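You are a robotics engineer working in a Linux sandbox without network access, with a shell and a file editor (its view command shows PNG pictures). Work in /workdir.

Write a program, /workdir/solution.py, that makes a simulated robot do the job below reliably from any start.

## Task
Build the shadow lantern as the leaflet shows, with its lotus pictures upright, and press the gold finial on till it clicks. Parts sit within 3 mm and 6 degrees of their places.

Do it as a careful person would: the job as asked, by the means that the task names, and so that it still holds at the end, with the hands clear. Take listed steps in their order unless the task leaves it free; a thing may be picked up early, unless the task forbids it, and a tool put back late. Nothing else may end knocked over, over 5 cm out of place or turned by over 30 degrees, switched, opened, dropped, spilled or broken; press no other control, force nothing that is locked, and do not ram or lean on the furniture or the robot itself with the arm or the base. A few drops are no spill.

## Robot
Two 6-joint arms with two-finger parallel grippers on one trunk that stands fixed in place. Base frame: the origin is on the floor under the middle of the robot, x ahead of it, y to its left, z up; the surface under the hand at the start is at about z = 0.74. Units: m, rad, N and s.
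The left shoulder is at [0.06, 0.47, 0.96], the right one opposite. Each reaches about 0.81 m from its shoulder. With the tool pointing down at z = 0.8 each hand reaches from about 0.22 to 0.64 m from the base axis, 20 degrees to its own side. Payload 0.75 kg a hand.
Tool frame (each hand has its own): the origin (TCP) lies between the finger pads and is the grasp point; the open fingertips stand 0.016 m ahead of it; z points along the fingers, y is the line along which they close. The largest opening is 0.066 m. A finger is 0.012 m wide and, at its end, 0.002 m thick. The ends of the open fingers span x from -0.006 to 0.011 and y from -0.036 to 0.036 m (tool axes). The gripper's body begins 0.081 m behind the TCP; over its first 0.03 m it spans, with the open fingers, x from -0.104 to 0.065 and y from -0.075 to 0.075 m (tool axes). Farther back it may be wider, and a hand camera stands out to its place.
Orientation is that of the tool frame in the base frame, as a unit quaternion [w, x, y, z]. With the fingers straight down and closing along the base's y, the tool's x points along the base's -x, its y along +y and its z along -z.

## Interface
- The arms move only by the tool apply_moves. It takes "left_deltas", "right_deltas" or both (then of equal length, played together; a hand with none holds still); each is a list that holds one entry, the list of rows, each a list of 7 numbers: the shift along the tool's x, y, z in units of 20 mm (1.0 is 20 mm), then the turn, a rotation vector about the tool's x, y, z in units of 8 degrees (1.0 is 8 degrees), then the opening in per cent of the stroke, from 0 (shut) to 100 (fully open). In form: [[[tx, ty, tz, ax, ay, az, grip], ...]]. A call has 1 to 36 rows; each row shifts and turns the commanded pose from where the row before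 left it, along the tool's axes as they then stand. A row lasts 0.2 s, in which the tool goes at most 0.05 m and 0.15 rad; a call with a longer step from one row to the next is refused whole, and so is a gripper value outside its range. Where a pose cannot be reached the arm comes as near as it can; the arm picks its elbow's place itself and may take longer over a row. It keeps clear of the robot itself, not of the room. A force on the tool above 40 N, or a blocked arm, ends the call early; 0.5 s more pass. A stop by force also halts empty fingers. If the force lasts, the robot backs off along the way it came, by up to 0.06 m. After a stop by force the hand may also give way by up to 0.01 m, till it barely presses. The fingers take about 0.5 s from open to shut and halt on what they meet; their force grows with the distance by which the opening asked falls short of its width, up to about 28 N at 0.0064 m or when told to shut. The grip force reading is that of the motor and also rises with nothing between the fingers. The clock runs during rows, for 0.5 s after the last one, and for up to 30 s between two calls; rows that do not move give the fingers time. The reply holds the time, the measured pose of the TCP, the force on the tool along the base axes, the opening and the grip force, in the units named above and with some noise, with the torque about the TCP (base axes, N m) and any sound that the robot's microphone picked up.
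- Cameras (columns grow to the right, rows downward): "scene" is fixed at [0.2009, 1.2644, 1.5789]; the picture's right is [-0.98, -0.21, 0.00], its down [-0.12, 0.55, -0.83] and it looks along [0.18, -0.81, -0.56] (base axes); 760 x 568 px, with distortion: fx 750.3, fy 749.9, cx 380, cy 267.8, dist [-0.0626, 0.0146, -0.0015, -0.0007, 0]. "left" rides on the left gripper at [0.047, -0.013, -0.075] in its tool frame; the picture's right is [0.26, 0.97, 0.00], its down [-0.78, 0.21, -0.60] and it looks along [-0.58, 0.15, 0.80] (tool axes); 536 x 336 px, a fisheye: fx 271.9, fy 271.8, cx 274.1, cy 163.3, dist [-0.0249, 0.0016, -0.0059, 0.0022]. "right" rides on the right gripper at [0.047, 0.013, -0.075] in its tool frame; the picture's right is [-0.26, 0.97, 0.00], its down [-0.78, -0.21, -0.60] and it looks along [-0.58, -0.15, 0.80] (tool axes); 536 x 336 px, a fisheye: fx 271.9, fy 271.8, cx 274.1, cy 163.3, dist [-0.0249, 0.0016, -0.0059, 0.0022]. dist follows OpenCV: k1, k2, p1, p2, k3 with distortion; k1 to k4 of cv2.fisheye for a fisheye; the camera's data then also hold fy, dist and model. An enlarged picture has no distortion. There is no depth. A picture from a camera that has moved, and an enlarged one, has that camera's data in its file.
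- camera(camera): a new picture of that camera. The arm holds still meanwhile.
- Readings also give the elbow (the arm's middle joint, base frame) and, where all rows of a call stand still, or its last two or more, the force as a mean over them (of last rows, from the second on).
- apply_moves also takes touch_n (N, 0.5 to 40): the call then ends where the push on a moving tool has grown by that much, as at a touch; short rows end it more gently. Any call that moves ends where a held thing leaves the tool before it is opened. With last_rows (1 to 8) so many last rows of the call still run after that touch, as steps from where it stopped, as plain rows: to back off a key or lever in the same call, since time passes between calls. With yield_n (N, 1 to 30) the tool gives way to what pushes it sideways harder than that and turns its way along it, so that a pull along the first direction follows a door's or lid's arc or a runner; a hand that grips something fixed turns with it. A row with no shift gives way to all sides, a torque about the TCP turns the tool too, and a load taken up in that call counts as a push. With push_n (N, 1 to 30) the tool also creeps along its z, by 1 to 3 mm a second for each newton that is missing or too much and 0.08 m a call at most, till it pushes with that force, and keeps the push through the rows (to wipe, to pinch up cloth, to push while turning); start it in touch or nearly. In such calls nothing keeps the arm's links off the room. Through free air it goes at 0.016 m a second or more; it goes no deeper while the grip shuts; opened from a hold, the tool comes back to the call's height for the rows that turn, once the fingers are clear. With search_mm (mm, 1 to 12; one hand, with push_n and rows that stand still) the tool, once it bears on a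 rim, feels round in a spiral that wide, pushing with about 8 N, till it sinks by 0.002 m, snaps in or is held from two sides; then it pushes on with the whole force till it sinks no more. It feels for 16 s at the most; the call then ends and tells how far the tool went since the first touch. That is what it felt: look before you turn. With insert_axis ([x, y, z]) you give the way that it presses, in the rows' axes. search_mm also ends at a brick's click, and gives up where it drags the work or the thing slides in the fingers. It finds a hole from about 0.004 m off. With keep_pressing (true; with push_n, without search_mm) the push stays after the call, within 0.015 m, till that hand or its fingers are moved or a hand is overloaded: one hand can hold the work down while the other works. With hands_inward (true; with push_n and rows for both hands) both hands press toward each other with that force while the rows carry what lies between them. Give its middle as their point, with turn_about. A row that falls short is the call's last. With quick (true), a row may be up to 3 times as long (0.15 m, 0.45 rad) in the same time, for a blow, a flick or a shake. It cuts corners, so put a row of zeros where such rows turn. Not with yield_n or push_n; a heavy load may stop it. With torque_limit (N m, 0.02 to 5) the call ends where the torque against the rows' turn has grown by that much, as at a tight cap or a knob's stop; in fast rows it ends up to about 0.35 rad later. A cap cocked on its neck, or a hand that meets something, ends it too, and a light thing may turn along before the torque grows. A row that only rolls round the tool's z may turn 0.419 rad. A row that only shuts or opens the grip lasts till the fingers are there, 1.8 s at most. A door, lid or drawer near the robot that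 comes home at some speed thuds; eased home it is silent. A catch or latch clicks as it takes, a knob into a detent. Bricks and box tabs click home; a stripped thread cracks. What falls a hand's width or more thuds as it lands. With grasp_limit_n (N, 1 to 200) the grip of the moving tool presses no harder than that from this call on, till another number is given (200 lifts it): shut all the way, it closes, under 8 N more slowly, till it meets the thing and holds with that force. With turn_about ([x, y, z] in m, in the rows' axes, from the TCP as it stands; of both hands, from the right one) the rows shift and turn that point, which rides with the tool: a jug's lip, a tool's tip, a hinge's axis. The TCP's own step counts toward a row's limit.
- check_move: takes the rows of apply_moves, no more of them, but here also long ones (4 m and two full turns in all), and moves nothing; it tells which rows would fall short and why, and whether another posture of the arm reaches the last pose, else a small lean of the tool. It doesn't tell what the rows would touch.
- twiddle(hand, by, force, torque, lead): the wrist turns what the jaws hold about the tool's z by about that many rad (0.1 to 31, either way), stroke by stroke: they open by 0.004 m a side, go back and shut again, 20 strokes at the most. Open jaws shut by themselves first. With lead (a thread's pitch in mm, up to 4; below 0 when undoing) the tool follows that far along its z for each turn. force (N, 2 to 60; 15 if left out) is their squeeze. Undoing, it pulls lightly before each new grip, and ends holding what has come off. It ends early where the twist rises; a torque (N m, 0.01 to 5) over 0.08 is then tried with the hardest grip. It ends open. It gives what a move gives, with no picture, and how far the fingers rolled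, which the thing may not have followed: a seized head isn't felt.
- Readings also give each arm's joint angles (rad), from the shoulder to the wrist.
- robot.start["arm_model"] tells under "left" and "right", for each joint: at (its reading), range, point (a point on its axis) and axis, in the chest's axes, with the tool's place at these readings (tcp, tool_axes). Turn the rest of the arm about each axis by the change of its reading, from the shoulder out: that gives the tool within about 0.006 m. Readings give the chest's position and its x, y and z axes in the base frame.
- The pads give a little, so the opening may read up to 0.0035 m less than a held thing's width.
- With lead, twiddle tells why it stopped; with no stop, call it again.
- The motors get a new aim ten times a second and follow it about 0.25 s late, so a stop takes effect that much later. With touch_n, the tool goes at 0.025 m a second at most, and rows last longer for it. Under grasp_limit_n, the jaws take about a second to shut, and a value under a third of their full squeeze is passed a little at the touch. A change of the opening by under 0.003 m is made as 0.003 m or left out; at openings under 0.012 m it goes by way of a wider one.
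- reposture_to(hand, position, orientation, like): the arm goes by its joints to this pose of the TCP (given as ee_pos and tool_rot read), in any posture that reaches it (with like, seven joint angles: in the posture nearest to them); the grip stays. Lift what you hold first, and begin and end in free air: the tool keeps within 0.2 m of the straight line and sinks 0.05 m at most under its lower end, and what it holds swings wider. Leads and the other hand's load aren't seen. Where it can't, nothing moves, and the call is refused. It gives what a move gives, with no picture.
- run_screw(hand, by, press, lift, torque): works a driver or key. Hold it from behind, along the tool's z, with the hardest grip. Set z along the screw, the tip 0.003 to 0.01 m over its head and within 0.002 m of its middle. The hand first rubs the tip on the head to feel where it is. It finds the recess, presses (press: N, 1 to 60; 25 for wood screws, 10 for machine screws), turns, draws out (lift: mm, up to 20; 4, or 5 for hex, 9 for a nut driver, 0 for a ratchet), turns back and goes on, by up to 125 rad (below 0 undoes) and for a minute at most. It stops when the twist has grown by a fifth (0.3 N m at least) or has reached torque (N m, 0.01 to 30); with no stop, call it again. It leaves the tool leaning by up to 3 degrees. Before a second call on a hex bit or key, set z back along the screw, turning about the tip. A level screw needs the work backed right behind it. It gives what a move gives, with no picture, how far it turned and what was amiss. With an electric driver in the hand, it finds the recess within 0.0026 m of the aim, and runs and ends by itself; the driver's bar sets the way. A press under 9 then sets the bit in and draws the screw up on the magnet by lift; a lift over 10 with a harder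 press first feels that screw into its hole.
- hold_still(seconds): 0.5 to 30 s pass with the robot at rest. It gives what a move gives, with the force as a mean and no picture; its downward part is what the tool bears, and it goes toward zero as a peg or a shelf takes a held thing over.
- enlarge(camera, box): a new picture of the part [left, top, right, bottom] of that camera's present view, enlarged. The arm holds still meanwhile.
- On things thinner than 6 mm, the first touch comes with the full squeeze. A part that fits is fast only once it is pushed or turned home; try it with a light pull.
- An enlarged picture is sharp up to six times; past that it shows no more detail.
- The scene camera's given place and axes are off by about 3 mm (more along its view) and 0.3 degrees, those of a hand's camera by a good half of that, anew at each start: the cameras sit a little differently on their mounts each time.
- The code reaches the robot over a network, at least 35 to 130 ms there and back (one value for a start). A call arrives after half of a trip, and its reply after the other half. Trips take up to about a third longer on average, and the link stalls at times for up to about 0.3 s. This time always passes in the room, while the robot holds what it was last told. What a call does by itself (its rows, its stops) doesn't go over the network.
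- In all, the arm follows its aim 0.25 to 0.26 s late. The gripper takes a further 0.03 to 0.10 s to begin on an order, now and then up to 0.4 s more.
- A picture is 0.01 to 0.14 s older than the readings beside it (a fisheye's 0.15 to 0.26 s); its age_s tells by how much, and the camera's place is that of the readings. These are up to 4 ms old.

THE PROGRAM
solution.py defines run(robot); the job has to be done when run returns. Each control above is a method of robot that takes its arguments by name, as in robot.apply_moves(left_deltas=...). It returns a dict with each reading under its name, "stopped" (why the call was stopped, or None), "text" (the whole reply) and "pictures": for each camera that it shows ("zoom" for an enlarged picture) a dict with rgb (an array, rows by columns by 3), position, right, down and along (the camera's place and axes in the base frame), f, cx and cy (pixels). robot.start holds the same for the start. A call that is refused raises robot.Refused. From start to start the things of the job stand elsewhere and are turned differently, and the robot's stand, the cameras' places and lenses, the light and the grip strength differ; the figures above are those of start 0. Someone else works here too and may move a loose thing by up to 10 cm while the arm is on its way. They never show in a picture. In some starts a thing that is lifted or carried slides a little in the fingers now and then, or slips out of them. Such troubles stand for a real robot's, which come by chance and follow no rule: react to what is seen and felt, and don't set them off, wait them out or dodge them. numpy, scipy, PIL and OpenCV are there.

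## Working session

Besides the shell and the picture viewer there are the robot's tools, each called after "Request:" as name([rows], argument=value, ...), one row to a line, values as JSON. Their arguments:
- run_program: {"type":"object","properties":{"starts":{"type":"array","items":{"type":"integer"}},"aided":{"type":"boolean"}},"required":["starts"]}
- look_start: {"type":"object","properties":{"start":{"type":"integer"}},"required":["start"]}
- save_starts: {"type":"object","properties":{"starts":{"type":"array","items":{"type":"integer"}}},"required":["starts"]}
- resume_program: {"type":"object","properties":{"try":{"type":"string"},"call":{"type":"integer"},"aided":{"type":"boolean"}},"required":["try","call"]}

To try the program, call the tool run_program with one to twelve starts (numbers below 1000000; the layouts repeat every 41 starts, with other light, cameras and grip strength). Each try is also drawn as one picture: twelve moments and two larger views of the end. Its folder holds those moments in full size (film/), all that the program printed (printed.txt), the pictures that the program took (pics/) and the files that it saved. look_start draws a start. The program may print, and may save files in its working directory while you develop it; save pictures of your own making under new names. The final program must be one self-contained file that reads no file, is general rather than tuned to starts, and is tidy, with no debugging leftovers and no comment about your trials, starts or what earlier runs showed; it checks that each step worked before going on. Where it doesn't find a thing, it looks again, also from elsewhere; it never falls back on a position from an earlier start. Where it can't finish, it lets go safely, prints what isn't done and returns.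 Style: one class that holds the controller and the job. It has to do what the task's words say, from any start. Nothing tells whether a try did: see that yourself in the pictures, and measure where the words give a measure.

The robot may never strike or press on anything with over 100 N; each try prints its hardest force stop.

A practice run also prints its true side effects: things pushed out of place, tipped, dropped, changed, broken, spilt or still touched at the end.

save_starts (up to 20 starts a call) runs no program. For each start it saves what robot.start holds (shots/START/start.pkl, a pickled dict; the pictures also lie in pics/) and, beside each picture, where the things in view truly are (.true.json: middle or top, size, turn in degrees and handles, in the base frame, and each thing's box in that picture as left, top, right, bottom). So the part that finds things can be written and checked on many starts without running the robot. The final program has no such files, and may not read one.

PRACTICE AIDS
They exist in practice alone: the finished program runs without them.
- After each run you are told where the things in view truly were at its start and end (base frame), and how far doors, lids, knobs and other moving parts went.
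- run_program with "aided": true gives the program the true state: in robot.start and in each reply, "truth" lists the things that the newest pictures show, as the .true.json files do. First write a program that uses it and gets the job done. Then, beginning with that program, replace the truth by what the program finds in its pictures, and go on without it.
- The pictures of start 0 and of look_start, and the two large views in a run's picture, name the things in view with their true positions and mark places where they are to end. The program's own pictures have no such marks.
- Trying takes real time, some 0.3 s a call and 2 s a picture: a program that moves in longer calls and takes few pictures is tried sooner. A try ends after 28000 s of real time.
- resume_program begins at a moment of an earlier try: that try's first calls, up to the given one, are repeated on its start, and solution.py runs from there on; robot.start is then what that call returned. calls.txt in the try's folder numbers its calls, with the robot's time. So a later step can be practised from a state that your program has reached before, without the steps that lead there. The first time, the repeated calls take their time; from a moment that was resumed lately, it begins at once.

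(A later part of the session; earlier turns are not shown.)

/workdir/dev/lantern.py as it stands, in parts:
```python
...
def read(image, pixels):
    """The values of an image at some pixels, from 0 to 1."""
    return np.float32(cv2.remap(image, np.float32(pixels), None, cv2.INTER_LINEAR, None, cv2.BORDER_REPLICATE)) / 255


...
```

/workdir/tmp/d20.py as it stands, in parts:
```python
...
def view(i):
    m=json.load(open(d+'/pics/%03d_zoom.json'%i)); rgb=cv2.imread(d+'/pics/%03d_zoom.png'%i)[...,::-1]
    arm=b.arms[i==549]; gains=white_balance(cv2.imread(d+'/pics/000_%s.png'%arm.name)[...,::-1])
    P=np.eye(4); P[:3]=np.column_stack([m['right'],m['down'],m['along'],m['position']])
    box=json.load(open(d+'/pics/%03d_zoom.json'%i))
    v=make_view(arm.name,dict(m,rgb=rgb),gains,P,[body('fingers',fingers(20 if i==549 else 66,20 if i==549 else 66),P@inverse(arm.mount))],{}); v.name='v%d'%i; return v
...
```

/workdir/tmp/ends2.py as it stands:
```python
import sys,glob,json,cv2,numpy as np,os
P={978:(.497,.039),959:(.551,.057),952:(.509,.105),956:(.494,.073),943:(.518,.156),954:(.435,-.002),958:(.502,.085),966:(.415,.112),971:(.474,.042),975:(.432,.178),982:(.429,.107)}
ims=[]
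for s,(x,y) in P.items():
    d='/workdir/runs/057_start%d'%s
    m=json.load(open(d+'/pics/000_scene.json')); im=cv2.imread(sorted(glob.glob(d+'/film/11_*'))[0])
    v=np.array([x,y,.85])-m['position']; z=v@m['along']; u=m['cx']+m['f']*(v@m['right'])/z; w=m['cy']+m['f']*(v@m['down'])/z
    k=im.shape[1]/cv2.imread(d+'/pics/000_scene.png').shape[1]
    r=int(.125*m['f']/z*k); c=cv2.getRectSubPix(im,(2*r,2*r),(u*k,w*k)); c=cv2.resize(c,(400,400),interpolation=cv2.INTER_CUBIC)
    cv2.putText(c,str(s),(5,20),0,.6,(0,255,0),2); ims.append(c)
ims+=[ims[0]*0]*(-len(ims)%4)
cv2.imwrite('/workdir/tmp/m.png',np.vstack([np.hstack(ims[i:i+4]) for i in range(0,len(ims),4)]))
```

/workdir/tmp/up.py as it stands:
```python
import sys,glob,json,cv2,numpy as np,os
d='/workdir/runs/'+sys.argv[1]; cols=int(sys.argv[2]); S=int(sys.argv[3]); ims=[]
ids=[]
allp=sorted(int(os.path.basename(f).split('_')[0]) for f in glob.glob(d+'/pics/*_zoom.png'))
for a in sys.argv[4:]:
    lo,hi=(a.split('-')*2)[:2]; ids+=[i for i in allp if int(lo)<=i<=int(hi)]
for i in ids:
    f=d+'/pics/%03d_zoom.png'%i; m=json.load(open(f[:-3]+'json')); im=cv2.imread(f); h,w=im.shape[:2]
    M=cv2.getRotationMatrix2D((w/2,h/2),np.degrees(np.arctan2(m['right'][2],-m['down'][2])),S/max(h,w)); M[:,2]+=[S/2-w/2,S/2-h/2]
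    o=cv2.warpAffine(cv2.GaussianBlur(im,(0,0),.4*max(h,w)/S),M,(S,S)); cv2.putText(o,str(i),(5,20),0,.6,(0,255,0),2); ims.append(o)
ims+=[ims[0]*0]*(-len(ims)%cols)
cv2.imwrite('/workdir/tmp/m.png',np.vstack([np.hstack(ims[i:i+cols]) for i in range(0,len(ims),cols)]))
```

```bash
cd /workdir; cat src/e_survey.py
```

```text
    # Calibration and survey.

    def sight_base(self, view, doubt):
        """The pose of the base in a view whose own pose is in doubt by so many metres, or None."""
        trial, results = body("trial", BASE), []
        if self.base in self.things:
            guesses = [yawed(self.base.pose, -12, 12, 6) if doubt > 0.02 else [self.base.pose]]
        else:
            spots = patches([view], RED, 0.027, 0.13, [], 3)
            guesses = [yawed(shift(x, y, TABLE), first, first + 84, 6) for x, y, _ in spots for first in (-45, -135)]
        known, self.things = self.things, []
        for poses in guesses:
            score = self.locate([view], [trial], poses, doubt, spread(30, 30, 5, 5), 3)
            results.append((score, inverse(view.pose) @ trial.pose))
        self.things = known
        score, seen = max(results, key=lambda result: result[0], default=(0, None))
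        return seen if score > 0.55 else None

    def adjust(self, sightings):
        """Finds the arms' errors and the pose of the base that best explain all sightings of the base; tells whether
        they do."""
        start = self.base.pose
        own_priors = [np.full(6, 0.04), spread(2, 2, 0.2, 0.2), spread(2, 2, 0.3, 0.01)]
        priors = np.concatenate([spread(200, 0.01, 0.001, 30), *own_priors, *own_priors])

        def misses(values):
            result = [values / priors]
            for arm, errors in zip(self.arms, values[6:].reshape(2, -1)):
                true = corrected(arm, errors)
                for joints, seen in sightings[arm.name]:
                    base = forward(true, joints + true.offsets) @ true.mount @ seen
                    result.append(difference(base, nudged(start, values[:6])) / spread(0.4, 0.4, 0.12, 0.12))
            return np.concatenate(result)

        rough = least_squares(misses, 0 * priors, x_scale=priors).x
        values = least_squares(misses, rough, x_scale=priors, loss="soft_l1", f_scale=2).x
        self.base.pose = nudged(start, values[:6])
        for arm, errors in zip(self.arms, values[6:].reshape(2, -1)):
            arm.wish = arm.wish + errors[:6] - arm.offsets
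            vars(arm).update(vars(corrected(arm, errors)))
        self.note(self.reply)
        return np.abs(misses(values)).max() < 8

    def gather_sightings(self, arm, sightings, count):
        """Looks at the base from new postures till the arm has so many sightings; tells whether they all agree."""
        own, earlier, misses = sightings[arm.name], [], 0
        while len(own) < count:
            found = self.base in self.things
            doubt = 0.06 if len(own) < 2 else 0.03 if len(own) < 4 else 0.012
            centre = self.base.pose[:3, 3] + [0, 0, 0.02] if found else np.array([0.45, 0.07, TABLE])
            points = around(centre, 0.1 + doubt if found else 0.25)
            distance, slopes = (0.27, (0, 55)) if own else (0.36, (0, 35))
            self.vantage(arm, points, distance, slopes, partial(novelty, arm, centre, earlier))
            earlier.append(arm.joints)
            view = self.snap(arm, points)
            seen = self.sight_base(view, doubt)
            misses = misses + 1 if seen is None else 0
            if misses == 4:
                return False
            if seen is not None:
                if not found:
                    guess = view.pose @ seen
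                    self.base.pose = shift(*guess[:2, 3], TABLE) @ turn(Z, np.arctan2(guess[Y, X], guess[X, X]))
                    self.things.append(self.base)
                own.append((arm.joints - arm.offsets, seen))
                if not self.adjust(sightings):
                    return False
        return True

    def calibrate(self):
        """Learns from the base where the tools and cameras truly are. The first arm looks once more at the end, so
        that it shows if the base was moved in between."""
        left, right = self.arms
        for _ in range(4):
            self.things, sightings = [], {arm.name: [] for arm in self.arms}
            self.adjust(sightings)
            for arm, count in (left, 8), (right, 9), (left, 9):
                self.park(self.other(arm))
                if not self.gather_sightings(arm, sightings, count):
                    break
            else:
                return
        raise LookupError("the lantern base was not found")

    def overview(self):
        """Pictures of the whole table, each part of it from several sides."""
        views = []
        for arm in self.arms:
            self.park(self.other(arm))
            side = np.sign(arm.shoulder[Y])
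            cells = np.array(list(product(np.arange(0.2, 0.7, 0.04), 0.06 + side * np.arange(0, 0.57, 0.04), [TABLE])))
            earlier = []

            def gain(cameras):
                rays = directions(cameras[:, :3, 3], cells)
                worth = in_band(arm, cameras, cells) * ramp(rays[..., Z], 0.55, 0.8)
                for seen, old_rays in earlier:
                    worth *= 1 - seen * (1 - 0.4 * ramp(length(rays - old_rays), 0, 0.5))
                return worth

            for x, y in (0.33, 0.4), (0.55, 0.4), (0.55, 0.18), (0.33, 0.18), (0.44, 0.3):
                centre = np.array([[x, 0.06 + side * y, TABLE]])
                if self.vantage(arm, centre, 0.36, (0, 40), lambda cameras, _: 25 * gain(cameras).mean(1)):
                    camera = arm.pose @ arm.mount
                    earlier.append((in_band(arm, camera, cells), directions(camera[:3, 3], cells)))
                    views += self.panorama(arm)
        return views

    def floor(self, points):
        """The height of the table, board or base under each of the points."""
        level = points * [1, 1, 0] + [0, 0, TABLE + 0.005]
        heights = np.full(len(points), TABLE)
        for thing in self.things:
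            if thing.shape is BOARD or thing.shape is BASE:
                top = TABLE + (0.01 if thing.shape is BOARD else 0.027)
                heights[outside(thing.shape, apply(inverse(thing.pose), level)) < 0] = top
        return heights

    def spots(self, views, cue, count):
        return patches(views, *cue, [thing for thing in self.things if thing.shape is not BOARD], count)

    def find(self, part, views):
        """Examines the spots where the views suggest a loose part; takes it into the scene if it is there."""
        spots = [(rank, x, y, cue[2]) for cue in part.kind.cues
                 for rank, (x, y, _) in enumerate(self.spots(views, cue, 3))]
        for _, x, y, size in sorted(spots, key=lambda spot: spot[0]):
            poses = [resting(part.shape, stance, x, y, self.floor) for stance in part.kind.stances]
            if self.examine(part, poses, 0.012 + size / 5):
                self.things.append(part)
                return True
        return False

    def find_board(self, views, kind, rack_shape, slots):
        """Looks for the board whose rack holds the parts of a kind."""
        board = body(kind + " board", BOARD)
        parts = [part for part in self.parts if part.kind is KINDS[kind]]
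        group = [board, body(kind + " rack", rack_shape, parent=board), *parts]
        for part, slot in zip(parts, slots):
            part.pose, part.parent = shift(*np.array([*slot, 10]) * MM), board
        results = []
        for x, y, _ in self.spots(views, (WOOD, 0.01, 0.24), 3):
            board.pose = shift(x, y, TABLE) @ turn(Z, -np.pi / 2)
            if self.floor(board.pose[None, :3, 3])[0] == TABLE:
                near = showing(views, board, self.things, 8)
                score = self.locate(near, group, yawed(board.pose, -20, 20, 4), 0.07, spread(10, 2, 0.2, 3), 1)
                results.append((score, board.pose))
        score, board.pose = max(results, key=lambda result: result[0], default=(0, None))
        if score > 0.45:
            board.found, board.drawn = board.pose, 0.0
            self.things += group

    def find_leaflet(self, views):
        leaflet = body("leaflet", LEAFLET, shift(0.7, self.base.pose[Y, 3], TABLE) @ turn(Z, -np.pi / 2))
        near = showing(views, leaflet, self.things, 8)
        self.locate(near, [leaflet], yawed(leaflet.pose, -24, 24, 6), 0.16, spread(20, 2, 0.3, 5))
        score = self.locate(near, [leaflet], [leaflet.pose], 0.03, spread(10, 2, 0.5, 3))
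        if score > 0.3:
            self.things.append(leaflet)

    def relocate(self, thing):
        """Finds the base or a board anew, with what stands in it, in case it has been moved."""
        arm = min(self.arms, key=lambda arm: (arm.load is not None, length(arm.shoulder - middle(thing))))
        group = [thing] + [other for other in self.things if other.parent is thing]
        before, frame = thing.pose, around(middle(thing), thing.shape.radius + 0.1)
        self.park(self.other(arm))
        for _ in range(2):
            views = self.look_round(arm, around(middle(thing), 0.1), frame, 0.36, (0, 50), 2, group)
            self.locate(views, group, [before, *yawed(before, -30, 30, 5)], 0.11, spread(20, 0.01, 0.001, 5))
            if self.locate(views, group, [thing.pose], 0.02, spread(5, 0.01, 0.001, 3)) > 0.45:
                return
            thing.pose = before

    def take_stock(self):
        """Finds the leaflet, the boards and all parts, looking at the table from new sides while some are missing."""
        views = []
        for _ in range(4):
            views = self.overview() + views[:20]
            known = [thing.name for thing in self.things]
            if "leaflet" not in known:
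                self.find_leaflet(views)
            for kind, rack, slots in ("post", POST_RACK, POST_SLOTS), ("panel", PANEL_RACK, PANEL_SLOTS):
                if kind + " board" not in known:
                    self.find_board(views, kind, rack, slots)
            if sum(thing.shape is BOARD or thing.shape is LEAFLET for thing in self.things) == 3:
                self.keep_out = LOOSE_THINGS
                missing = [part for part in self.parts if part not in self.things]
                if all([self.find(part, views) for part in sorted(missing, key=lambda part: -part.shape.radius)]):
                    return
        raise LookupError("not everything was found on the table")
```

```bash
cd /workdir; cat src/g_job.py
```

```text
    # Handling the parts.

    def forget(self, part):
        """Notes that a part is no longer where it was thought to be."""
        attach(part, None)
        if part in self.things:
            self.things.remove(part)

    def search(self, part):
        """Finds a lost part: in its rack, near the place where it was last, or anywhere on the table."""
        if part.parent is not None:
            self.relocate(part.parent)
            if self.examine(part, leaning(part.pose), 0.012):
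                return
        centre = np.append(middle(part)[:2], TABLE)
        self.keep_out = LOOSE_THINGS + [body("trace", part.shape, world(part))] * (part in self.things)
        self.forget(part)
        arm = self.nearest(centre)
        self.park(self.other(arm))
        views = self.look_round(arm, around(centre, 0.08), around(centre, 0.17), 0.33, (0, 35), 3, [])
        if not self.find(part, views):
            self.take_stock()
        self.keep_out = LOOSE_THINGS

    def still_there(self, arm, part):
        """A last look at a part from just above it."""
        view = self.snap(arm, outline(part, 0.01))
        return (edge_points(view, part, self.things).telling.sum() < 60
                or self.locate([view], [part], [part.pose], 0.003, spread(0.7, 0.3, 0.3, 0.5)) > 0.25)

    def take_hold(self, arm, part, tool):
        """Comes down on a resting part and grips it; returns the pose of the tool and the free one above it."""
        self.attempts.append(tool)
        hold = inverse(world(part)) @ tool
        top = shift(z=headroom(tool, part.shape, world(part), self.way_out(part))) @ tool
        self.park(self.other(arm))
        self.reach(arm, solve(arm, top))
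        self.open_fingers(arm, self.widest(arm, part, tool))
        self.glide(arm, above(tool, clear_of(tool, outline(part)[:, Z].max() + 0.01)), 0.015, pause=3)
        if not self.still_there(arm, part):
            raise RuntimeError(f"the {part.name} has been moved")
        tool = world(part) @ hold
        self.settle(arm, above(tool, clear_of(tool, outline(part)[:, Z].max())), arm.pose)
        self.glide(arm, above(tool, 0.01), pause=0)
        self.settle(arm, tool, above(tool, 0.01))
        self.grip(arm, part)
        return tool, top

    def pick(self, part, seat):
        """Picks up a resting part by a grasp that suits the rest of its way."""
        arm, tool = self.plan_pick(part, seat)
        tool, top = self.take_hold(arm, part, tool)
        self.glide(arm, shift(z=0.02) @ tool, pause=0)
        self.glide(arm, top, 0.015, pause=0)

    def draw_board(self, panel, stretch):
        """Slides the panel board nearer by a stretch, or away if that is negative, holding it by one of its panels."""
        board, slot = panel.parent, panel.pose
        if not self.examine(panel, leaning(slot), 0.009):
            raise RuntimeError(f"the {panel.name} is not in its rack")
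        options = self.pick_options(panel)
        side, *index = np.unravel_index(options.costs.argmin(), options.costs.shape)
        arm, nearer = self.arms[side], -board.pose[:3, Y]
        pull, play = shift(*stretch * nearer), shift(*np.copysign(0.01, stretch) * nearer)
        tool, top = self.take_hold(arm, panel, options.tools[tuple(index)])
        try:
            self.glide(arm, play @ pull @ tool, 0.003, pause=3)
            self.glide(arm, pull @ tool, pause=2)
        finally:
            self.release(arm)
            board.pose, panel.pose, panel.parent = pull @ board.pose, slot, board
            board.drawn += stretch
        expected = board.pose
        self.glide(arm, pull @ top, 0.015)
        self.relocate(board)
        board.drawn += (board.pose - expected)[:3, 3] @ nearer

    def make_room(self, part):
        """Draws the panel board nearer if its panels bar the way to a part behind them. If it has had to come far,
        it is slid back before they are used."""
        panels = [panel for panel in self.parts if panel.shape is PANEL and panel.parent not in (None, self.base)]
        if not panels or length(middle(part) - middle(panels[0].parent)) > 0.35:
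            return
        board = panels[0].parent
        riders = [thing for thing in self.parts if thing.parent is None and thing is not part
                  and outside(BOARD, apply(inverse(board.pose), middle(thing) * [1, 1, 0] + [0, 0, 0.745])) < 0.02]
        for rider in riders:
            attach(rider, board)
        try:
            if part in panels:
                goals = [0.015] * int(board.drawn > 0.042)
            else:
                goals = [goal for goal, bearable in ((0.032, 2.2), (0.065, 6))
                         if self.is_screened(part, board, goal - board.drawn, bearable)]
            if goals:
                self.draw_board(min(panels, key=lambda panel: length(middle(panel) - middle(part))
                                    + 0.05 * self.pick_options(panel).costs.min()), goals[0] - board.drawn)
        finally:
            for rider in riders:
                attach(rider, None)

    def fit_load(self, views, part, carriers, enough):
        """Fits a load, which may have slid in the fingers, and what carries its seat to some views, the last of
        them from the hand that holds it; tells whether they were seen clearly enough."""
        before = [(node, node.pose) for node in [part, *carriers]]
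        free = [(part, np.array([3 * MM, MM, 3 * MM, 1.5 * DEGREE, 4 * DEGREE, 1.5 * DEGREE]))]
        for carrier in carriers[:1]:
            free.append((carrier, spread(2, 0.01, 0.001, 1.5) if carrier is self.base else spread(1.5, 0.7, 0.4, 1.5)))
            self.locate(views, carriers, [carrier.pose, *yawed(carrier.pose, -3, 3, 6)], 0.008, free[1][1])
            fit(views[:-1], carriers, [(view, spread(1, 1, 0.2, 0.2)) for view in views[:-1]], self.things)
        for most, radius in (20, 0.012), (100, 0.03):
            pivots = turn(Y, np.array(sorted(range(-most, most + 1, 4), key=abs)) * DEGREE)
            if self.locate(views, [part], pivots @ before[0][1], radius, free[0][1], 4) > 0.6:
                break
        free += [(view, spread(1, 1, 0.2, 0.2)) for view in views[:-1]] + [(views[-1], spread(0.3, 0.3, 0.08, 0.08))]
        fit(views, [part, *carriers], free, self.things, (2 * MM, 1.2 * MM, 0.8 * MM, 0.8 * MM))
        if all(agreement(views, things, self.things) > enough for things in ([part], carriers) if things):
            return True
        for node, pose in before:
            node.pose = pose
        return False

    def sight_load(self, arm, seat, count, enough=0.45):
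        """Looks at the load and its seat with both hands, the free one from so many new sides."""
        part, watcher = arm.load, self.other(arm)
        carriers = [seat.parent] if seat and seat.parent else []
        carriers += [thing for thing in self.things if thing.shape is POST and thing.parent in carriers]
        focus = np.vstack([outline(part), outline(part)[::2]])
        if carriers:
            mouth = apply(shift(z=seat.mouth) @ world(seat), around(np.zeros(3), min(part.shape.radius, 0.055)))
            ground = apply(world(carriers[0]), around(np.array([0, 0, 0.028]), 0.04 + 0.4 * part.shape.radius))
            focus = np.vstack([focus, mouth, mouth, ground])
        frame = np.vstack([focus + 0.012 * side for side in np.vstack([np.eye(3), -np.eye(3)])])
        views = self.look_round(watcher, focus, frame, 0.12 + 0.7 * np.ptp(focus, axis=0).max(), (45, 85), count,
                                [part, *carriers], arm.pose[:3, Y])
        views = [*(views or [self.snap(watcher, frame)]), self.snap(arm, frame)]
        seen = self.fit_load(views, part, carriers, enough)
        if seen and turn_over_if_wrong(views, part, self.things):
            raise RuntimeError(f"the {part.name} is held the wrong way round")
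        return seen

    def hand_over(self, giver, way):
        """Passes the load to the other hand in the air."""
        part, taker = giver.load, self.other(giver)
        self.park(taker)
        self.reach(giver, solve(giver, way.tool))
        if not self.sight_load(giver, None, 2):
            raise RuntimeError(f"the {part.name} was not seen clearly")
        self.reach(taker, solve(taker, world(part) @ way.take @ shift(z=-0.05)))
        self.open_fingers(taker, opening(part.kind.thickness, 8))
        self.glide(taker, world(part) @ way.take @ shift(z=-0.012), 0.01, pause=0)
        self.settle(taker, world(part) @ way.take, world(part) @ way.take @ shift(z=-0.012))
        self.grip(taker, part)
        self.release(giver)
        self.glide(giver, giver.pose @ shift(z=-0.05), 0.01, pause=0)
        self.park(giver)

    def place(self, arm, way):
        """Puts the load on a seat and lets go of it. It has to be seen entering the seat; from then on the seat
        guides it, and it is only drawn back if it is felt or seen to stick."""
        part, seat = arm.load, way.seat
        spot = inverse(world(seat)) @ way.tool @ part.pose
        drop = spot[Z, 3] if seat.parent else 0
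        spot[:3, 3] = 0

        def tool(height=0.0):
            return shift(z=height) @ world(seat) @ spot @ inverse(part.pose)

        def looks_right(height, guided, count):
            held, goal = part.pose, shift(z=height) @ world(seat) @ spot
            seen = self.sight_load(arm, seat, count, 0.25)
            miss, part.pose = world(part) - goal, held
            if guided:
                return miss[Z, 3] < 8 * MM
            return seen and length(miss[:2, 3]) < 3.5 * MM and miss[Z, 3] < 4 * MM and length(miss[:, Z]) < 4 * DEGREE

        def goes_down(height, step, guided):
            arrived = self.lower(arm, tool(height), step)
            return self.clicked or arrived and any(looks_right(height, guided, count) for count in (0, 2))

        self.clicked = False
        self.attempts.append(way.tool)
        lift = headroom(tool(), part.shape, world(seat), seat.mouth)
        self.park(self.other(arm))
        self.reach(arm, solve(arm, tool(lift)))
        arm.reserved = solve(arm, tool(np.array([0, lift / 2, lift])))
        clicks = part.shape is FINIAL and seat.parent
        stages = [(max(drop + bool(clicks) * 4 * MM, seat.mouth - 0.028), 0.006, False)]
        stages += [(drop, 0.012, True)] * (seat.mouth > 0.03)
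        for _ in range(5):
            hover = tool(seat.mouth + 0.017)
            self.glide(arm, hover, 0.008)
            if not self.sight_load(arm, seat, 2):
                raise RuntimeError(f"the {part.name} was not seen clearly")
            if length(difference(tool(seat.mouth + 0.017), hover) / spread(6, 6, 4, 4)) < 1:
                foot = apply(part.pose, np.outer([-0.7, 0.7], [part.shape.high[X], 0, 0]))
                self.settle(arm, tool(seat.mouth + 0.005), tool(seat.mouth + 0.017), foot, 2)
                if all(goes_down(*stage) for stage in stages):
                    break
        else:
            raise RuntimeError(f"the {part.name} does not go into its place")
        if clicks:
            self.press(arm, tool())
        top = tool(lift)
        self.release(arm)
        part.pose = world(seat) @ spot
        self.glide(arm, shift(z=0.02) @ forward(arm, arm.wish), pause=0)
        self.glide(arm, top, 0.015, pause=2)
        arm.reserved = []

    def press(self, arm, tool):
        """Presses the load straight down, harder and harder, till it clicks."""
        goal = solve(arm, tool)
        for force in range(4, 33, 4):
            if not self.clicked:
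                self.follow(arm, [goal + yielding(arm, goal, arm.load.pose[:3, 3], np.array([0, 0, -force]))], pause=2)
        self.follow(arm, [goal], pause=2)
        if not self.clicked:
            raise RuntimeError(f"the {arm.load.name} does not click")

    def check_seat(self, part, seat):
        """Looks whether a part sits in its place and makes it a piece of the lantern. It is looked at from new sides
        if in doubt, and always if it is a panel, whose height cannot be told from above."""
        part.pose, part.parent = seat.pose, seat.parent
        if part not in self.things:
            self.things.append(part)
        frame, centre = outline(part, 0.04), shift(*part.shape.centre)
        poses = shift(z=np.array([0, 5, 10, 15, 24, 40]) * MM) @ seat.pose
        is_panel = part.shape is PANEL
        anchors = [seat.parent] + [other.part for other in self.seats if is_panel and other.name == "post"]
        for at_a_glance, enough in (not is_panel, 0.7), (False, 0.45):
            part.pose = seat.pose
            if at_a_glance:
                views = [self.snap(arm, frame) for arm in self.arms]
            else:
                arm = self.nearest(middle(part))
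                self.park(self.other(arm))
                views = self.look_round(arm, outline(part), frame, 0.17 + part.shape.radius, (25, 70), 3, [part],
                                        world(part)[:3, Y] if is_panel else None)
            fit(views, anchors, [(view, spread(1.5, 1.5, 0.3, 0.3)) for view in views], self.things)
            score = self.locate(views, [part], poses, 0.006, spread(1.5, 2.5, 2, 2), len(poses))
            miss = difference(part.pose @ centre, seat.pose @ centre)
            if score > enough and length(miss[:3]) < 3 * MM and length(miss[3:5]) < 5 * DEGREE:
                part.pose, seat.part = part.pose if part.shape is ROOF else seat.pose, part
                return True
        attach(part, None)
        return False

    def lift_clear(self, arm):
        """Lifts the hand till it is clear of all things."""
        arm.reserved = []
        self.follow(arm, [], pause=3)
        if not arm.load and not arm.grip:
            self.open_fingers(arm, opening(arm.width / MM, 6))
        postures = solve(arm, shift(z=np.arange(0, 0.16, 0.01)) @ forward(arm, arm.wish))
        postures = postures[np.isfinite(strain(postures))]
        if len(postures):
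            self.follow(arm, postures[:np.minimum(self.room(arm, postures), 0.02).argmax() + 1])
        if not arm.in_step:
            self.synchronise(arm)

    def recover(self):
        """After a mishap, lifts both hands clear and looks where the base is."""
        for arm in self.arms:
            self.lift_clear(arm)
        self.relocate(self.base)

    def advance(self, part, seat):
        """Takes a part one step nearer to its seat; tells whether it has arrived."""
        if part.parent not in self.arms:
            over_seat = seat.ready and length((middle(part) - middle(seat))[:2]) < 0.02
            if over_seat and (self.clicked or part.shape is not FINIAL) and self.check_seat(part, seat):
                return True
            if part not in self.things or not self.examine(part, leaning(part.pose), 0.009):
                self.search(part)
            self.make_room(part)
            self.pick(part, seat)
        arm = part.parent
        way = self.plan(part, seat, [(arm, inverse(part.pose)[None], np.zeros(1))])
        if way.seat is None:
            self.hand_over(arm, way)
        else:
            self.place(arm, way)
        return not seat.ready

    def install(self, seat):
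        """Brings a part to a seat, going on from the state of things after each mishap."""
        placed = [other.part for other in self.seats]
        part = min((part for part in self.parts if part.kind is seat.kind and part not in placed),
                   key=lambda part: length(middle(part) - self.nearest(middle(part)).shoulder))
        troubled = False
        for _ in range(12):
            try:
                if troubled:
                    self.recover()
                troubled = False
                if self.advance(part, seat):
                    return
            except RuntimeError as mishap:
                print(f"Trying again, since {mishap}.")
                troubled = True
        raise LookupError(f"the {part.name} could not be put in its place")

    def inspect_posts(self):
        """Makes sure that no post has left its hole while the panels went in."""
        for seat in self.seats:
            if seat.name == "post" and not any(self.check_seat(seat.part, seat) for _ in range(3)):
                seat.part = None
                raise LookupError("a post has left its hole and cannot get back past the panels")

    def build(self):
        """Fills the seats in the leaflet's order; of equal ones, that farthest from the arms comes first."""
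        def rank(seat):
            point = world(seat)[:3, 3]
            return list(KINDS).index(seat.name), -length(point - self.nearest(point).shoulder)

        roof, top = self.seats[-2:]
        for seat in sorted(self.seats, key=rank):
            if seat.name == "post" and self.will_be_hemmed_in(self.parts[-1]):
                self.install(top)
            if seat is roof:
                self.inspect_posts()
            if seat is top and not top.ready:
                top.parent, top.pose, top.ready = roof.part, inverse(roof.pose) @ top.pose, True
            if not seat.part:
                self.install(seat)

    def put_aside(self, arm):
        """Sets the load down on the nearest free spot that the arm can reach, upright if it can, or else on whatever
        lies below it."""
        part = arm.load
        spots = self.free_spots(part, (0, 90, 180))
        for spot in spots[np.argsort(length(spots[:, :3, 3] - middle(part)) - spots[:, Z, Z])]:
            costs, tools = self.seating(arm, part, inverse(part.pose)[None], Record(pose=spot, parent=None, mouth=0.0))
            if np.isfinite(costs[0]) and self.travel(arm, solve(arm, shift(z=0.1) @ tools[0])):
                break
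        top, corners = arm.pose, apply(world(part), part.shape.corners)
        self.lower(arm, shift(z=(self.floor(corners) - corners[:, Z]).max()) @ top, 0.015)
        self.release(arm)
        self.glide(arm, top, 0.015)

    def withdraw(self):
        """Empties both hands and takes them clear of the work."""
        for arm in self.arms:
            try:
                self.lift_clear(arm)
                if arm.load:
                    self.put_aside(arm)
                self.park(arm)
            except (RuntimeError, self.robot.Refused) as mishap:
                print(f"The {arm.name} hand stays where it is, since {mishap}.")

    def run(self):
        try:
            for arm in self.arms:
                self.synchronise(arm)
            self.calibrate()
            self.take_stock()
            self.build()
        except (LookupError, RuntimeError, self.robot.Refused) as failure:
            print(f"Giving up, since {failure}.")
        self.withdraw()
        missing = [seat.name for seat in self.seats if not seat.part]
        print("Not in place: " + ", ".join(missing) + "." if missing else "The lantern is built.")


def run(robot):
    LanternBuilder(robot).run()
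```

```bash
cd /workdir; sed -n 1,300p src/c_kinds.py | sed -n 150,300p; grep -n "def patches" -A42 src/b_vision.py
```

```text
def resting(shape, rotation, x, y, floor):
    """The pose in which a shape, so turned, has its middle over a point and just touches the floor."""
    pose = shift(*(np.array([x, y, 0]) - apply(rotation, shape.centre)[0])) @ rotation
    corners = apply(pose, shape.corners)
    return shift(z=(floor(corners) - corners[:, Z]).max()) @ pose


def stances(tilts, period=360, step=30):
    """Rotations by which a part may lie: tilts of its axis and turns about the vertical, in degrees."""
    return [turn(Z, yaw * DEGREE) @ turn(X, tilt * DEGREE)
            for tilt in tilts for yaw in (range(0, period, step) if tilt % 180 or period < 360 else [0])]


# The kinds of parts and the ways to hold them.

def turns(count):
    return turn(Z, np.arange(count) * 2 * np.pi / count)


def grasps(depth, *holds, swivels=(0,), roll=0):
    """Poses of the tool in a part's frame. A hold gives x and z of the point between the pads, which lies depth
    ahead of the TCP, and the first and last tilt of the tool; all in millimetres and degrees."""
    return np.array([turn(Z, swivel * DEGREE) @ shift(x * MM, 0, z * MM) @ turn(Y, np.pi + tilt * DEGREE)
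                     @ turn(Z, (roll + flip) * DEGREE) @ shift(-3 * MM, 0, -depth * MM)
                     for x, z, first, last in holds for tilt in range(first, last + 1, 15)
                     for swivel in swivels for flip in (0, 180)])


def refined(holds):
    """Some holds on a round part together with others that lie between them or are shallower."""
    return np.vstack([turn(Z, swivel * DEGREE) @ holds @ turn(Y, tilt * DEGREE) @ shift(z=-depth * MM)
                      for swivel, tilt, depth in product((0, 7.5), (0, 7.5), (0, 2.5))])


def brim_grasps():
    """Holds on the brim of the roof, from all sides that leave the palm clear of it."""
    square_on = grasps(3, (62, 3, 90, 90), roll=90)
    holds = np.vstack([shift(y=y * MM) @ square_on @ turn(Y, slant * DEGREE)
                       for y, slant in product((-45, 0, 45), range(-60, 61, 15))])
    return holds[clearance(model(*PALM), holds, [body("roof", ROOF)]) > 0.01]


def span(kind, hold):
    """How thick a part is between the fingers, in whole millimetres."""
    return kind.axial if abs(hold[Z, Y]) > 0.9 else kind.thickness


def opening(thickness, slack):
    """The width, in whole millimetres, that leaves some slack on either side of a part."""
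    return min(thickness + 2 * slack, OPEN)


def clear_of(tools, height):
    """How far the tool has to rise from each pose for its fingers to be above a height."""
    return height - apply(tools, fingers(0, 0).corners)[..., Z].min(-1)


def above(tool, height):
    """The pose at a height above the tool's, on a way that stays in the plane between its fingers."""
    slant = tool[..., Z, Y]
    way = [height * ((axis == Z) - slant * tool[..., axis, Y]) / np.maximum(1 - slant ** 2, 0.1) for axis in (X, Y, Z)]
    return shift(*way) @ tool


def headroom(tools, shape, pose, mouth=0.0):
    """How far above each pose of the tool it is free to travel, both with and without the part at its pose."""
    heights = apply(pose, shape.corners)[:, Z]
    return np.maximum(clear_of(tools, max(heights.max(), LAYER)), max(LAYER - heights.min(), mouth)) + 0.022


def make_seat(name, parent, x, y, z, yaw, mouth):
    """The place of a part on its parent; mouth is how far above it the two first meet."""
    return Record(name=name, kind=KINDS[name], shape=KINDS[name].shape, parent=parent, mouth=mouth * MM, part=None,
                  ready=True, pose=shift(x * MM, y * MM, z * MM) @ turn(Z, yaw * DEGREE))


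def make_kind(shape, thickness, symmetry, holds, cues, rests, **traits):
    """A kind of part. It looks the same after each of so many turns (symmetry), a cue is the colour, height and size
    of a patch that gives it away, and rests are the ways it may lie. Of its traits, makeshifts are holds for tight
    spots, axial is its thickness if gripped along its axis, drops are the heights above its seat at which it may be
    let go, squeeze is the hardest grip that it bears, and signs are coloured rings that mark its top."""
    traits = dict(makeshifts=(), axial=0, drops=(0,), squeeze=200, slender=False, signs=()) | traits
    return Record(shape=shape, thickness=thickness, turns=turns(symmetry), grasps=holds, cues=cues, stances=rests,
                  **traits)


LIGHT_GRASPS = grasps(10, (0, 25, 0, 135))
FINIAL_GRASPS = grasps(10, (0, 19.5, 0, 135))
KINDS = {
    "tea light": make_kind(LIGHT, 30, 24, LIGHT_GRASPS, [(WHITE, 0.025, 0.022)], stances((0, 70, 90)),
                           makeshifts=[refined(LIGHT_GRASPS)], drops=(3, 7, 11)),
    "drum": make_kind(DRUM, 58, 24, grasps(4, (0, 42, 0, 75)), [(GOLD, 0.06, 0.045), (WHITE, 0.04, 0.045)],
                      stances((0, 10, 17, 90)), squeeze=6, signs=[(WOOD, circle(18.5, 56, sides=48) * MM)],
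                      makeshifts=[grasps(4, (0, 28, 90, 90), (0, 14, 105, 180)),
                                  refined(grasps(4, (0, 42, 0, 90), (0, 28, 45, 135), (0, 14, 90, 180)))]),
    "post": make_kind(POST, 16, 4, grasps(3, (0, 128, 0, 75), (0, 108, 30, 90), (0, 70, 60, 90)),
                      [(RED, 0.015, 0.014)], stances([90], step=8), slender=True),
    "panel": make_kind(PANEL, 4, 2, grasps(4, *[(x, 114, 0, 60) for x in (-25, 0, 25)], (44, 112, 30, 90),
                                           (47, 70, 60, 90)),
                       [(GOLD, 0.008, 0.08)], stances([90], step=8), drops=(0, 12, 24, 40), slender=True),
    "roof": make_kind(ROOF, 23, 4, grasps(9, (0, 39, 0, 45), swivels=range(0, 90, 15)), [(RED, 0.025, 0.12)],
                      stances([0], 90, 6) + stances((115, 147), step=8), makeshifts=[brim_grasps()], axial=6,
                      signs=[(WOOD, circle(1, 51) * MM), (RED, circle(9, 44) * MM)]),
    "finial": make_kind(FINIAL, 22, 24, FINIAL_GRASPS, [(GOLD, 0.015, 0.016)], stances((0, 90, 110)), axial=34,
                        makeshifts=[refined(FINIAL_GRASPS), refined(grasps(10, (0, 17, 90, 90), roll=90))]),
}
MEETINGS = (shift(*np.array(list(product((0.3, 0.38, 0.46), np.arange(-0.2, 0.3, 0.1), (0.86, 0.94)))).T)[:, None]
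            @ turns(24)).reshape(-1, 4, 4)
178:def patches(views, colour, height, size, scene, count):
179-    """The places above the table where the views agree on a patch of this colour and size that is not yet known."""
180-    cell = 0.004
181-    places = np.stack(np.meshgrid(np.arange(0.17, 0.9, cell), np.arange(-0.58, 0.7, cell), TABLE + height), -1)[:, :, 0]
182-    votes, voters = np.zeros((2, *places.shape[:2]), np.float32)
183-    for view in views:
184-        unknown = np.full(view.image.shape[:2], 255, np.uint8)
185-        for thing in [*scene, *view.blockers]:
186-            for item in thing.shape.solids:
187-                pixels, depths = project(view, apply(world(thing), item.corners))
188-                if depths.min() > 0.01:
189-                    cv2.fillConvexPoly(unknown, cv2.convexHull(pixels.round().astype(np.int32)), 0)
190-        pixels = project(view, places)[0]
191-        valid = read(cv2.erode(unknown, np.ones((5, 5))), pixels) * in_picture(view, pixels)
192-        votes += valid * read(view.colours[colour], pixels)
193-        voters += valid
194-    cells = round(size / cell) | 1
195-    shares = votes / (voters + 0.5)
196-    scores = cv2.blur(shares, (cells, cells)) - 0.7 * cv2.blur(shares, (3 * cells, 3 * cells))
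197-    found = []
198-    while len(found) < count and scores.max() > 0.12:
199-        found.append(places[np.unravel_index(scores.argmax(), scores.shape)])
200-        scores[length(places - found[-1]) < max(size, 0.03)] = 0
201-    return found
```

```bash
cd /workdir; cat runs/062_start1121/pics/688_zoom.json | head -c 700; echo; ls runs/062_start1121/pics/*_zoom.png | sed 's/.*\///; s/_zoom.png//' | tr '\n' ' '; echo; grep -c enlarge runs/062_start1121/calls.txt; awk '/enlarge/{n++; if ($2>930 && $2<1052) print n,$0}' runs/062_start1121/calls.txt; ls runs/062_start1121/pics/*_zoom.png | awk '{n++; print n,$0}' | sed -n 125,160p | sed 's/runs.*pics.//' | tr '\n' ';'; sed -n 60,112p src/d_motion.py
```

```text
{"position": [0.4015, -0.0406, 0.9585], "right": [0.9605, -0.1909, 0.2025], "down": [-0.2743, -0.5262, 0.805], "along": [-0.0471, -0.8287, -0.5578], "f": 502.2, "cx": 324.4, "cy": 395.7, "age_s": 0.214}
006 009 011 014 018 021 023 026 030 033 036 038 042 045 047 050 053 057 060 061 063 064 067 068 070 071 074 075 079 080 082 083 085 086 089 090 092 093 097 099 103 106 109 112 116 118 120 123 125 127 132 145 147 148 162 163 167 168 172 174 178 194 196 197 204 205 207 209 210 215 216 219 221 225 238 240 241 250 251 255 256 260 261 264 266 269 272 274 280 293 294 298 299 305 307 312 323 326 327 335 336 340 341 345 348 352 363 366 367 376 377 381 382 386 388 393 404 407 408 417 418 422 423 427 429 431 433 438 449 451 452 461 462 466 467 470 472 476 495 497 501 503 505 507 510 512 514 517 518 520 521 523 524 526 527 529 530 533 534 536 537 539 540 543 544 546 547 549 551 553 555 558 559 561 562 564 565 567 568 570 571 575 576 578 579 581 582 584 585 587 588 590 592 594 596 598 600 602 604 608 609 611 612 614 615 617 618 620 621 624 625 627 628 630 631 633 634 636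 637 639 641 644 646 649 650 652 653 655 656 658 659 661 662 665 666 669 670 672 673 675 676 678 679 682 684 686 688 
247
134 417 934.0 s enlarge
135 418 934.2 s enlarge
136 421 942.9 s enlarge
137 423 949.7 s enlarge
138 427 961.9 s enlarge
139 445 992.0 s enlarge
140 447 998.3 s enlarge
141 451 1010.9 s enlarge
142 453 1017.5 s enlarge
143 455 1021.5 s enlarge
144 457 1024.8 s enlarge
145 459 1031.2 s enlarge
146 461 1035.0 s enlarge
147 463 1040.2 s enlarge
148 466 1050.2 s enlarge
149 467 1050.4 s enlarge
125 429_zoom.png;126 431_zoom.png;127 433_zoom.png;128 438_zoom.png;129 449_zoom.png;130 451_zoom.png;131 452_zoom.png;132 461_zoom.png;133 462_zoom.png;134 466_zoom.png;135 467_zoom.png;136 470_zoom.png;137 472_zoom.png;138 476_zoom.png;139 495_zoom.png;140 497_zoom.png;141 501_zoom.png;142 503_zoom.png;143 505_zoom.png;144 507_zoom.png;145 510_zoom.png;146 512_zoom.png;147 514_zoom.png;148 517_zoom.png;149 518_zoom.png;150 520_zoom.png;151 521_zoom.png;152 523_zoom.png;153 524_zoom.png;154 526_zoom.png;155 527_zoom.png;156 529_zoom.png;157 530_zoom.png;158 533_zoom.png;159 534_zoom.png;160 536_zoom.png;        upper, fore, tool = links(arm, postures)
        other = self.other(arm)
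        other_arm = [link for joints in [other.joints, *other.reserved] for link in self.bodies(other, joints)]
        obstacles = self.keep_out + self.obstacles(arm) + other_arm
        hand = self.bodies(arm)[2].shape
        gaps = [clearance(hand, tool, obstacles), clearance(FOREARM, fore, obstacles),
                clearance(UPPER_ARM, upper, other_arm), leeway(arm, hand, postures) + 0.01]
        if arm.load:
            gaps.append(clearance(arm.load.shape, tool @ arm.load.pose, obstacles))
        return np.min(gaps, axis=0)

    def synchronise(self, arm):
        """Gives the arm an absolute command near its present pose, so that relative rows start from a known one."""
        position = np.round(arm.reading[:3, 3] + [0, 0, 0.01], 3).tolist()
        orientation = self.reply[arm.name + "_tool_rot"]
        try:
            self.note(self.robot.reposture_to(hand=arm.name, position=position, orientation=orientation,
                                              like=arm.angles))
            arm.command, arm.in_step = make_pose(position, orientation), True
        except self.robot.Refused:
            arm.command, arm.in_step = arm.reading, False
        arm.aim, arm.wish = solve(arm.given, arm.command), arm.joints

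    def play(self, arm, tools, **options):
        """Commands a row for each pose of the tool, and watches that the arm follows and no load is lost."""
        rows = [row_to(arm, tool) for tool in tools]
        self.note(self.robot.apply_moves(**{arm.name + "_deltas": [rows]}, **options))
        miss, trouble = difference(arm.reading, arm.command), self.reply["stopped"]
        if length(miss[:3]) > 0.06 or length(miss[3:]) > 0.15 or "out of reach" in self.reply["text"]:
            trouble = trouble or "it has not followed its command"
        for hand in self.arms:
            if hand.load and hand.width < hand.span * MM / 2:
                trouble = f"the {hand.load.name} has slipped out"
                self.forget(hand.load)
                hand.load = None
        if trouble:
            self.synchronise(arm)
            raise RuntimeError(f"the {arm.name} arm was halted: {trouble}")

    def follow(self, arm, path, pause=1, **options):
        """Leads the arm through postures, aiming ahead of each joint by the lag that friction and weight cause."""
        aims = [arm.aim]
        for joints in path:
            arm.rising = np.where(np.abs(joints - arm.wish) > 1e-4, joints > arm.wish, arm.rising)
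            arm.wish = joints
            aim = joints - arm.offsets - sag(joints) + np.choose(arm.rising, arm.lag + [-FRICTION, FRICTION])
            count = int(rows_needed(forward(arm, np.array([aims[-1], aim])))[0]) + 1
            aims.extend(np.linspace(aims[-1], aim, count + 1)[1:])
        arm.aim = aims[-1]
        tools = forward(arm.given, np.array(aims[1:] + [arm.aim] * pause))
        for first in range(0, len(tools), 36):
            self.play(arm, tools[first:first + 36], **options)
```

```bash
cd /workdir/tmp; python3 up.py 062_start1121 4 400 470-514
```

```text
(no output)
```

View /workdir/tmp/m.png

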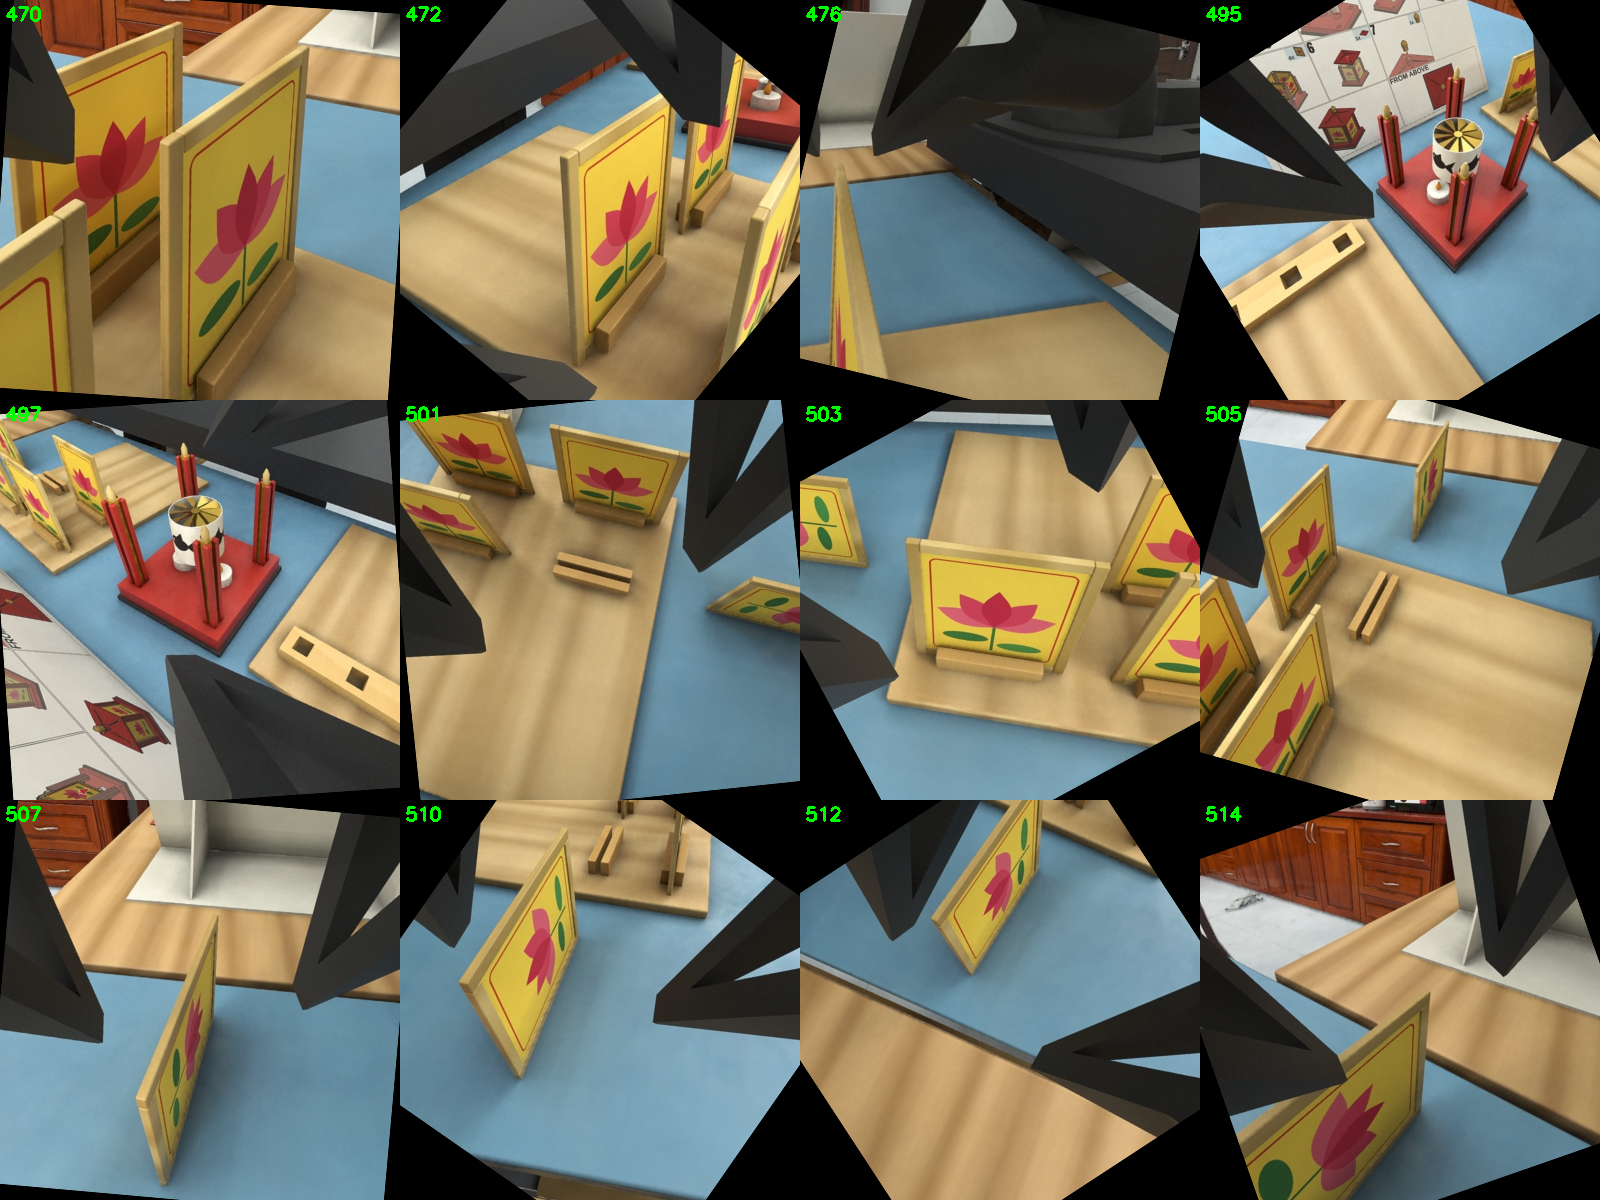

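```bash
cd /workdir/tmp; python3 - <<'EOF'
s=open('ends2.py').read()
import re
s=re.sub(r'P=\{.*\}','P={1125:(.454,.118),1126:(.361,.024),1127:(.35,.032),1128:(.399,.076),1129:(.409,.145),1131:(.48,.061),1132:(.371,.122),1133:(.48,.181),1136:(.425,-.015),1137:(.4,.055),1138:(.391,.054)}',s).replace('057_','062_')
open('ends2.py','w').write(s)
EOF
python3 ends2.py; cat ends3.py; cd ..; for d in runs/0[3-6]*_start*; do if grep -q "slipped" $d/printed.txt 2>/dev/null; then echo "$(basename $d): $(grep -h 'slipped' $d/printed.txt | sed 's/.*the \(.*\) has slipped.*/\1/' | tr '\n' ',') $(tail -1 $d/printed.txt | cut -c1-60)"; fi; done
```

```text
import sys,glob,json,cv2,numpy as np,os
run=sys.argv[1]; ims=[]
for a in sys.argv[2:]:
    s,x,y=a.split(','); x,y=float(x),float(y); d='/workdir/runs/%s_start%s'%(run,s)
    fs=sorted(glob.glob(d+'/pics/*_zoom.png'),key=lambda f:int(os.path.basename(f).split('_')[0])); c=[]
    for f in fs[-90:]:
        m=json.load(open(f[:-3]+'json')); im=cv2.imread(f); v=np.array([x,y,.83])-m['position']; z=v@m['along']
        u=m['cx']+m['f']*(v@m['right'])/z; w=m['cy']+m['f']*(v@m['down'])/z
        if not(z>0 and 0<u<im.shape[1] and 0<w<im.shape[0]): continue
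        up=np.array([x,y,.88])-m['position']; z2=up@m['along']; du=m['cx']+m['f']*(up@m['right'])/z2-u; dw=m['cy']+m['f']*(up@m['down'])/z2-w
        k=400/(.24*m['f']/z); M=cv2.getRotationMatrix2D((u,w),np.degrees(np.arctan2(du,-dw)),k); M[:,2]+=[200-u,200-w]
        o=cv2.warpAffine(im,M,(400,400)); h=cv2.cvtColor(o,cv2.COLOR_BGR2HSV)[100:300,100:300]
        sc=((h[...,0]>18)&(h[...,0]<35)&(h[...,1]>130)).mean()
        cv2.putText(o,s+' '+os.path.basename(f)[:3],(5,20),0,.6,(0,255,0),2); c.append((sc,np.arctan2(v[1],v[0]),o))
    out=[]
    for sc,az,o in sorted(c,key=lambda t:-t[0]):
        if all(abs(np.angle(np.exp(1j*(az-b))))>.3 for b,_ in out): out.append((az,o))
    r=[o for _,o in out[:4]]; ims+=r+[r[0]*0]*(4-len(r))
cv2.imwrite('/workdir/tmp/m.png',np.vstack([np.hstack(ims[i:i+4]) for i in range(0,len(ims),4)]))
040_start134: drum 1, Not in place: drum, post, post, post, post, panel, panel, pa
040_start188: post 4, Not in place: post, panel, panel, panel, panel, roof, finial
040_start230: panel 2, Not in place: panel, roof, finial.
040_start91: tea light 1,post 2, Not in place: post, post, post, panel, panel, panel, panel, 
041_start39: roof 1, The lantern is built.
042_start410: roof 1, The lantern is built.
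052_start821: drum 1, The lantern is built.
052_start831: drum 1, Not in place: drum, post, post, post, post, panel, panel, pa
053_start287: drum 1,drum 1,drum 1,roof 1,roof 1,roof 1, ENOUGH
053_start288: drum 1,drum 1,drum 1,roof 1,roof 1,roof 1, ENOUGH
053_start290: drum 1,drum 1,drum 1,roof 1,roof 1,roof 1, ENOUGH
053_start292: drum 1,roof 1, GAVE UP the roof 1 could not be put in its place
053_start295: drum 1,drum 1,drum 1,roof 1,roof 1,roof 1, GAVE UP the roof 1 could not be put in its place
053_start298: drum 1,drum 1,drum 1,roof 1,roof 1,roof 1, ENOUGH
053_start300: drum 1,roof 1,roof 1,roof 1,roof 1, ENOUGH
053_start302: drum 1,roof 1,roof 1,roof 1, ENOUGH
053_start305: drum 1,drum 1,drum 1,roof 1,roof 1,roof 1, ENOUGH
053_start307: drum 1,roof 1, GAVE UP the roof 1 could not be put in its place
053_start311: drum 1,drum 1,roof 1,roof 1,roof 1, ENOUGH
053_start315: drum 1,drum 1,drum 1,roof 1,roof 1,roof 1, ENOUGH
054_start289: drum 1,roof 1,roof 1,roof 1, ENOUGH
054_start293: drum 1,drum 1,drum 1,roof 1,roof 1,roof 1, ENOUGH
054_start297: drum 1,drum 1,drum 1,roof 1,roof 1,roof 1, ENOUGH
054_start305: drum 1,drum 1,drum 1,roof 1,roof 1,roof 1, ENOUGH
054_start307: drum 1,drum 1,drum 1,roof 1, GAVE UP the roof 1 could not be put in its place
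054_start310: drum 1,roof 1,roof 1,roof 1, ENOUGH
054_start313: drum 1,drum 1,drum 1,roof 1,roof 1,roof 1, ENOUGH
054_start315: drum 1,roof 1,roof 1,roof 1, ENOUGH
057_start966: tea light 2, The lantern is built.
058_start986: roof 1,roof 1, The lantern is built.
062_start1121: panel 3, Not in place: panel, panel, panel, panel, roof, finial.
062_start1126: roof 1, The lantern is built.
```

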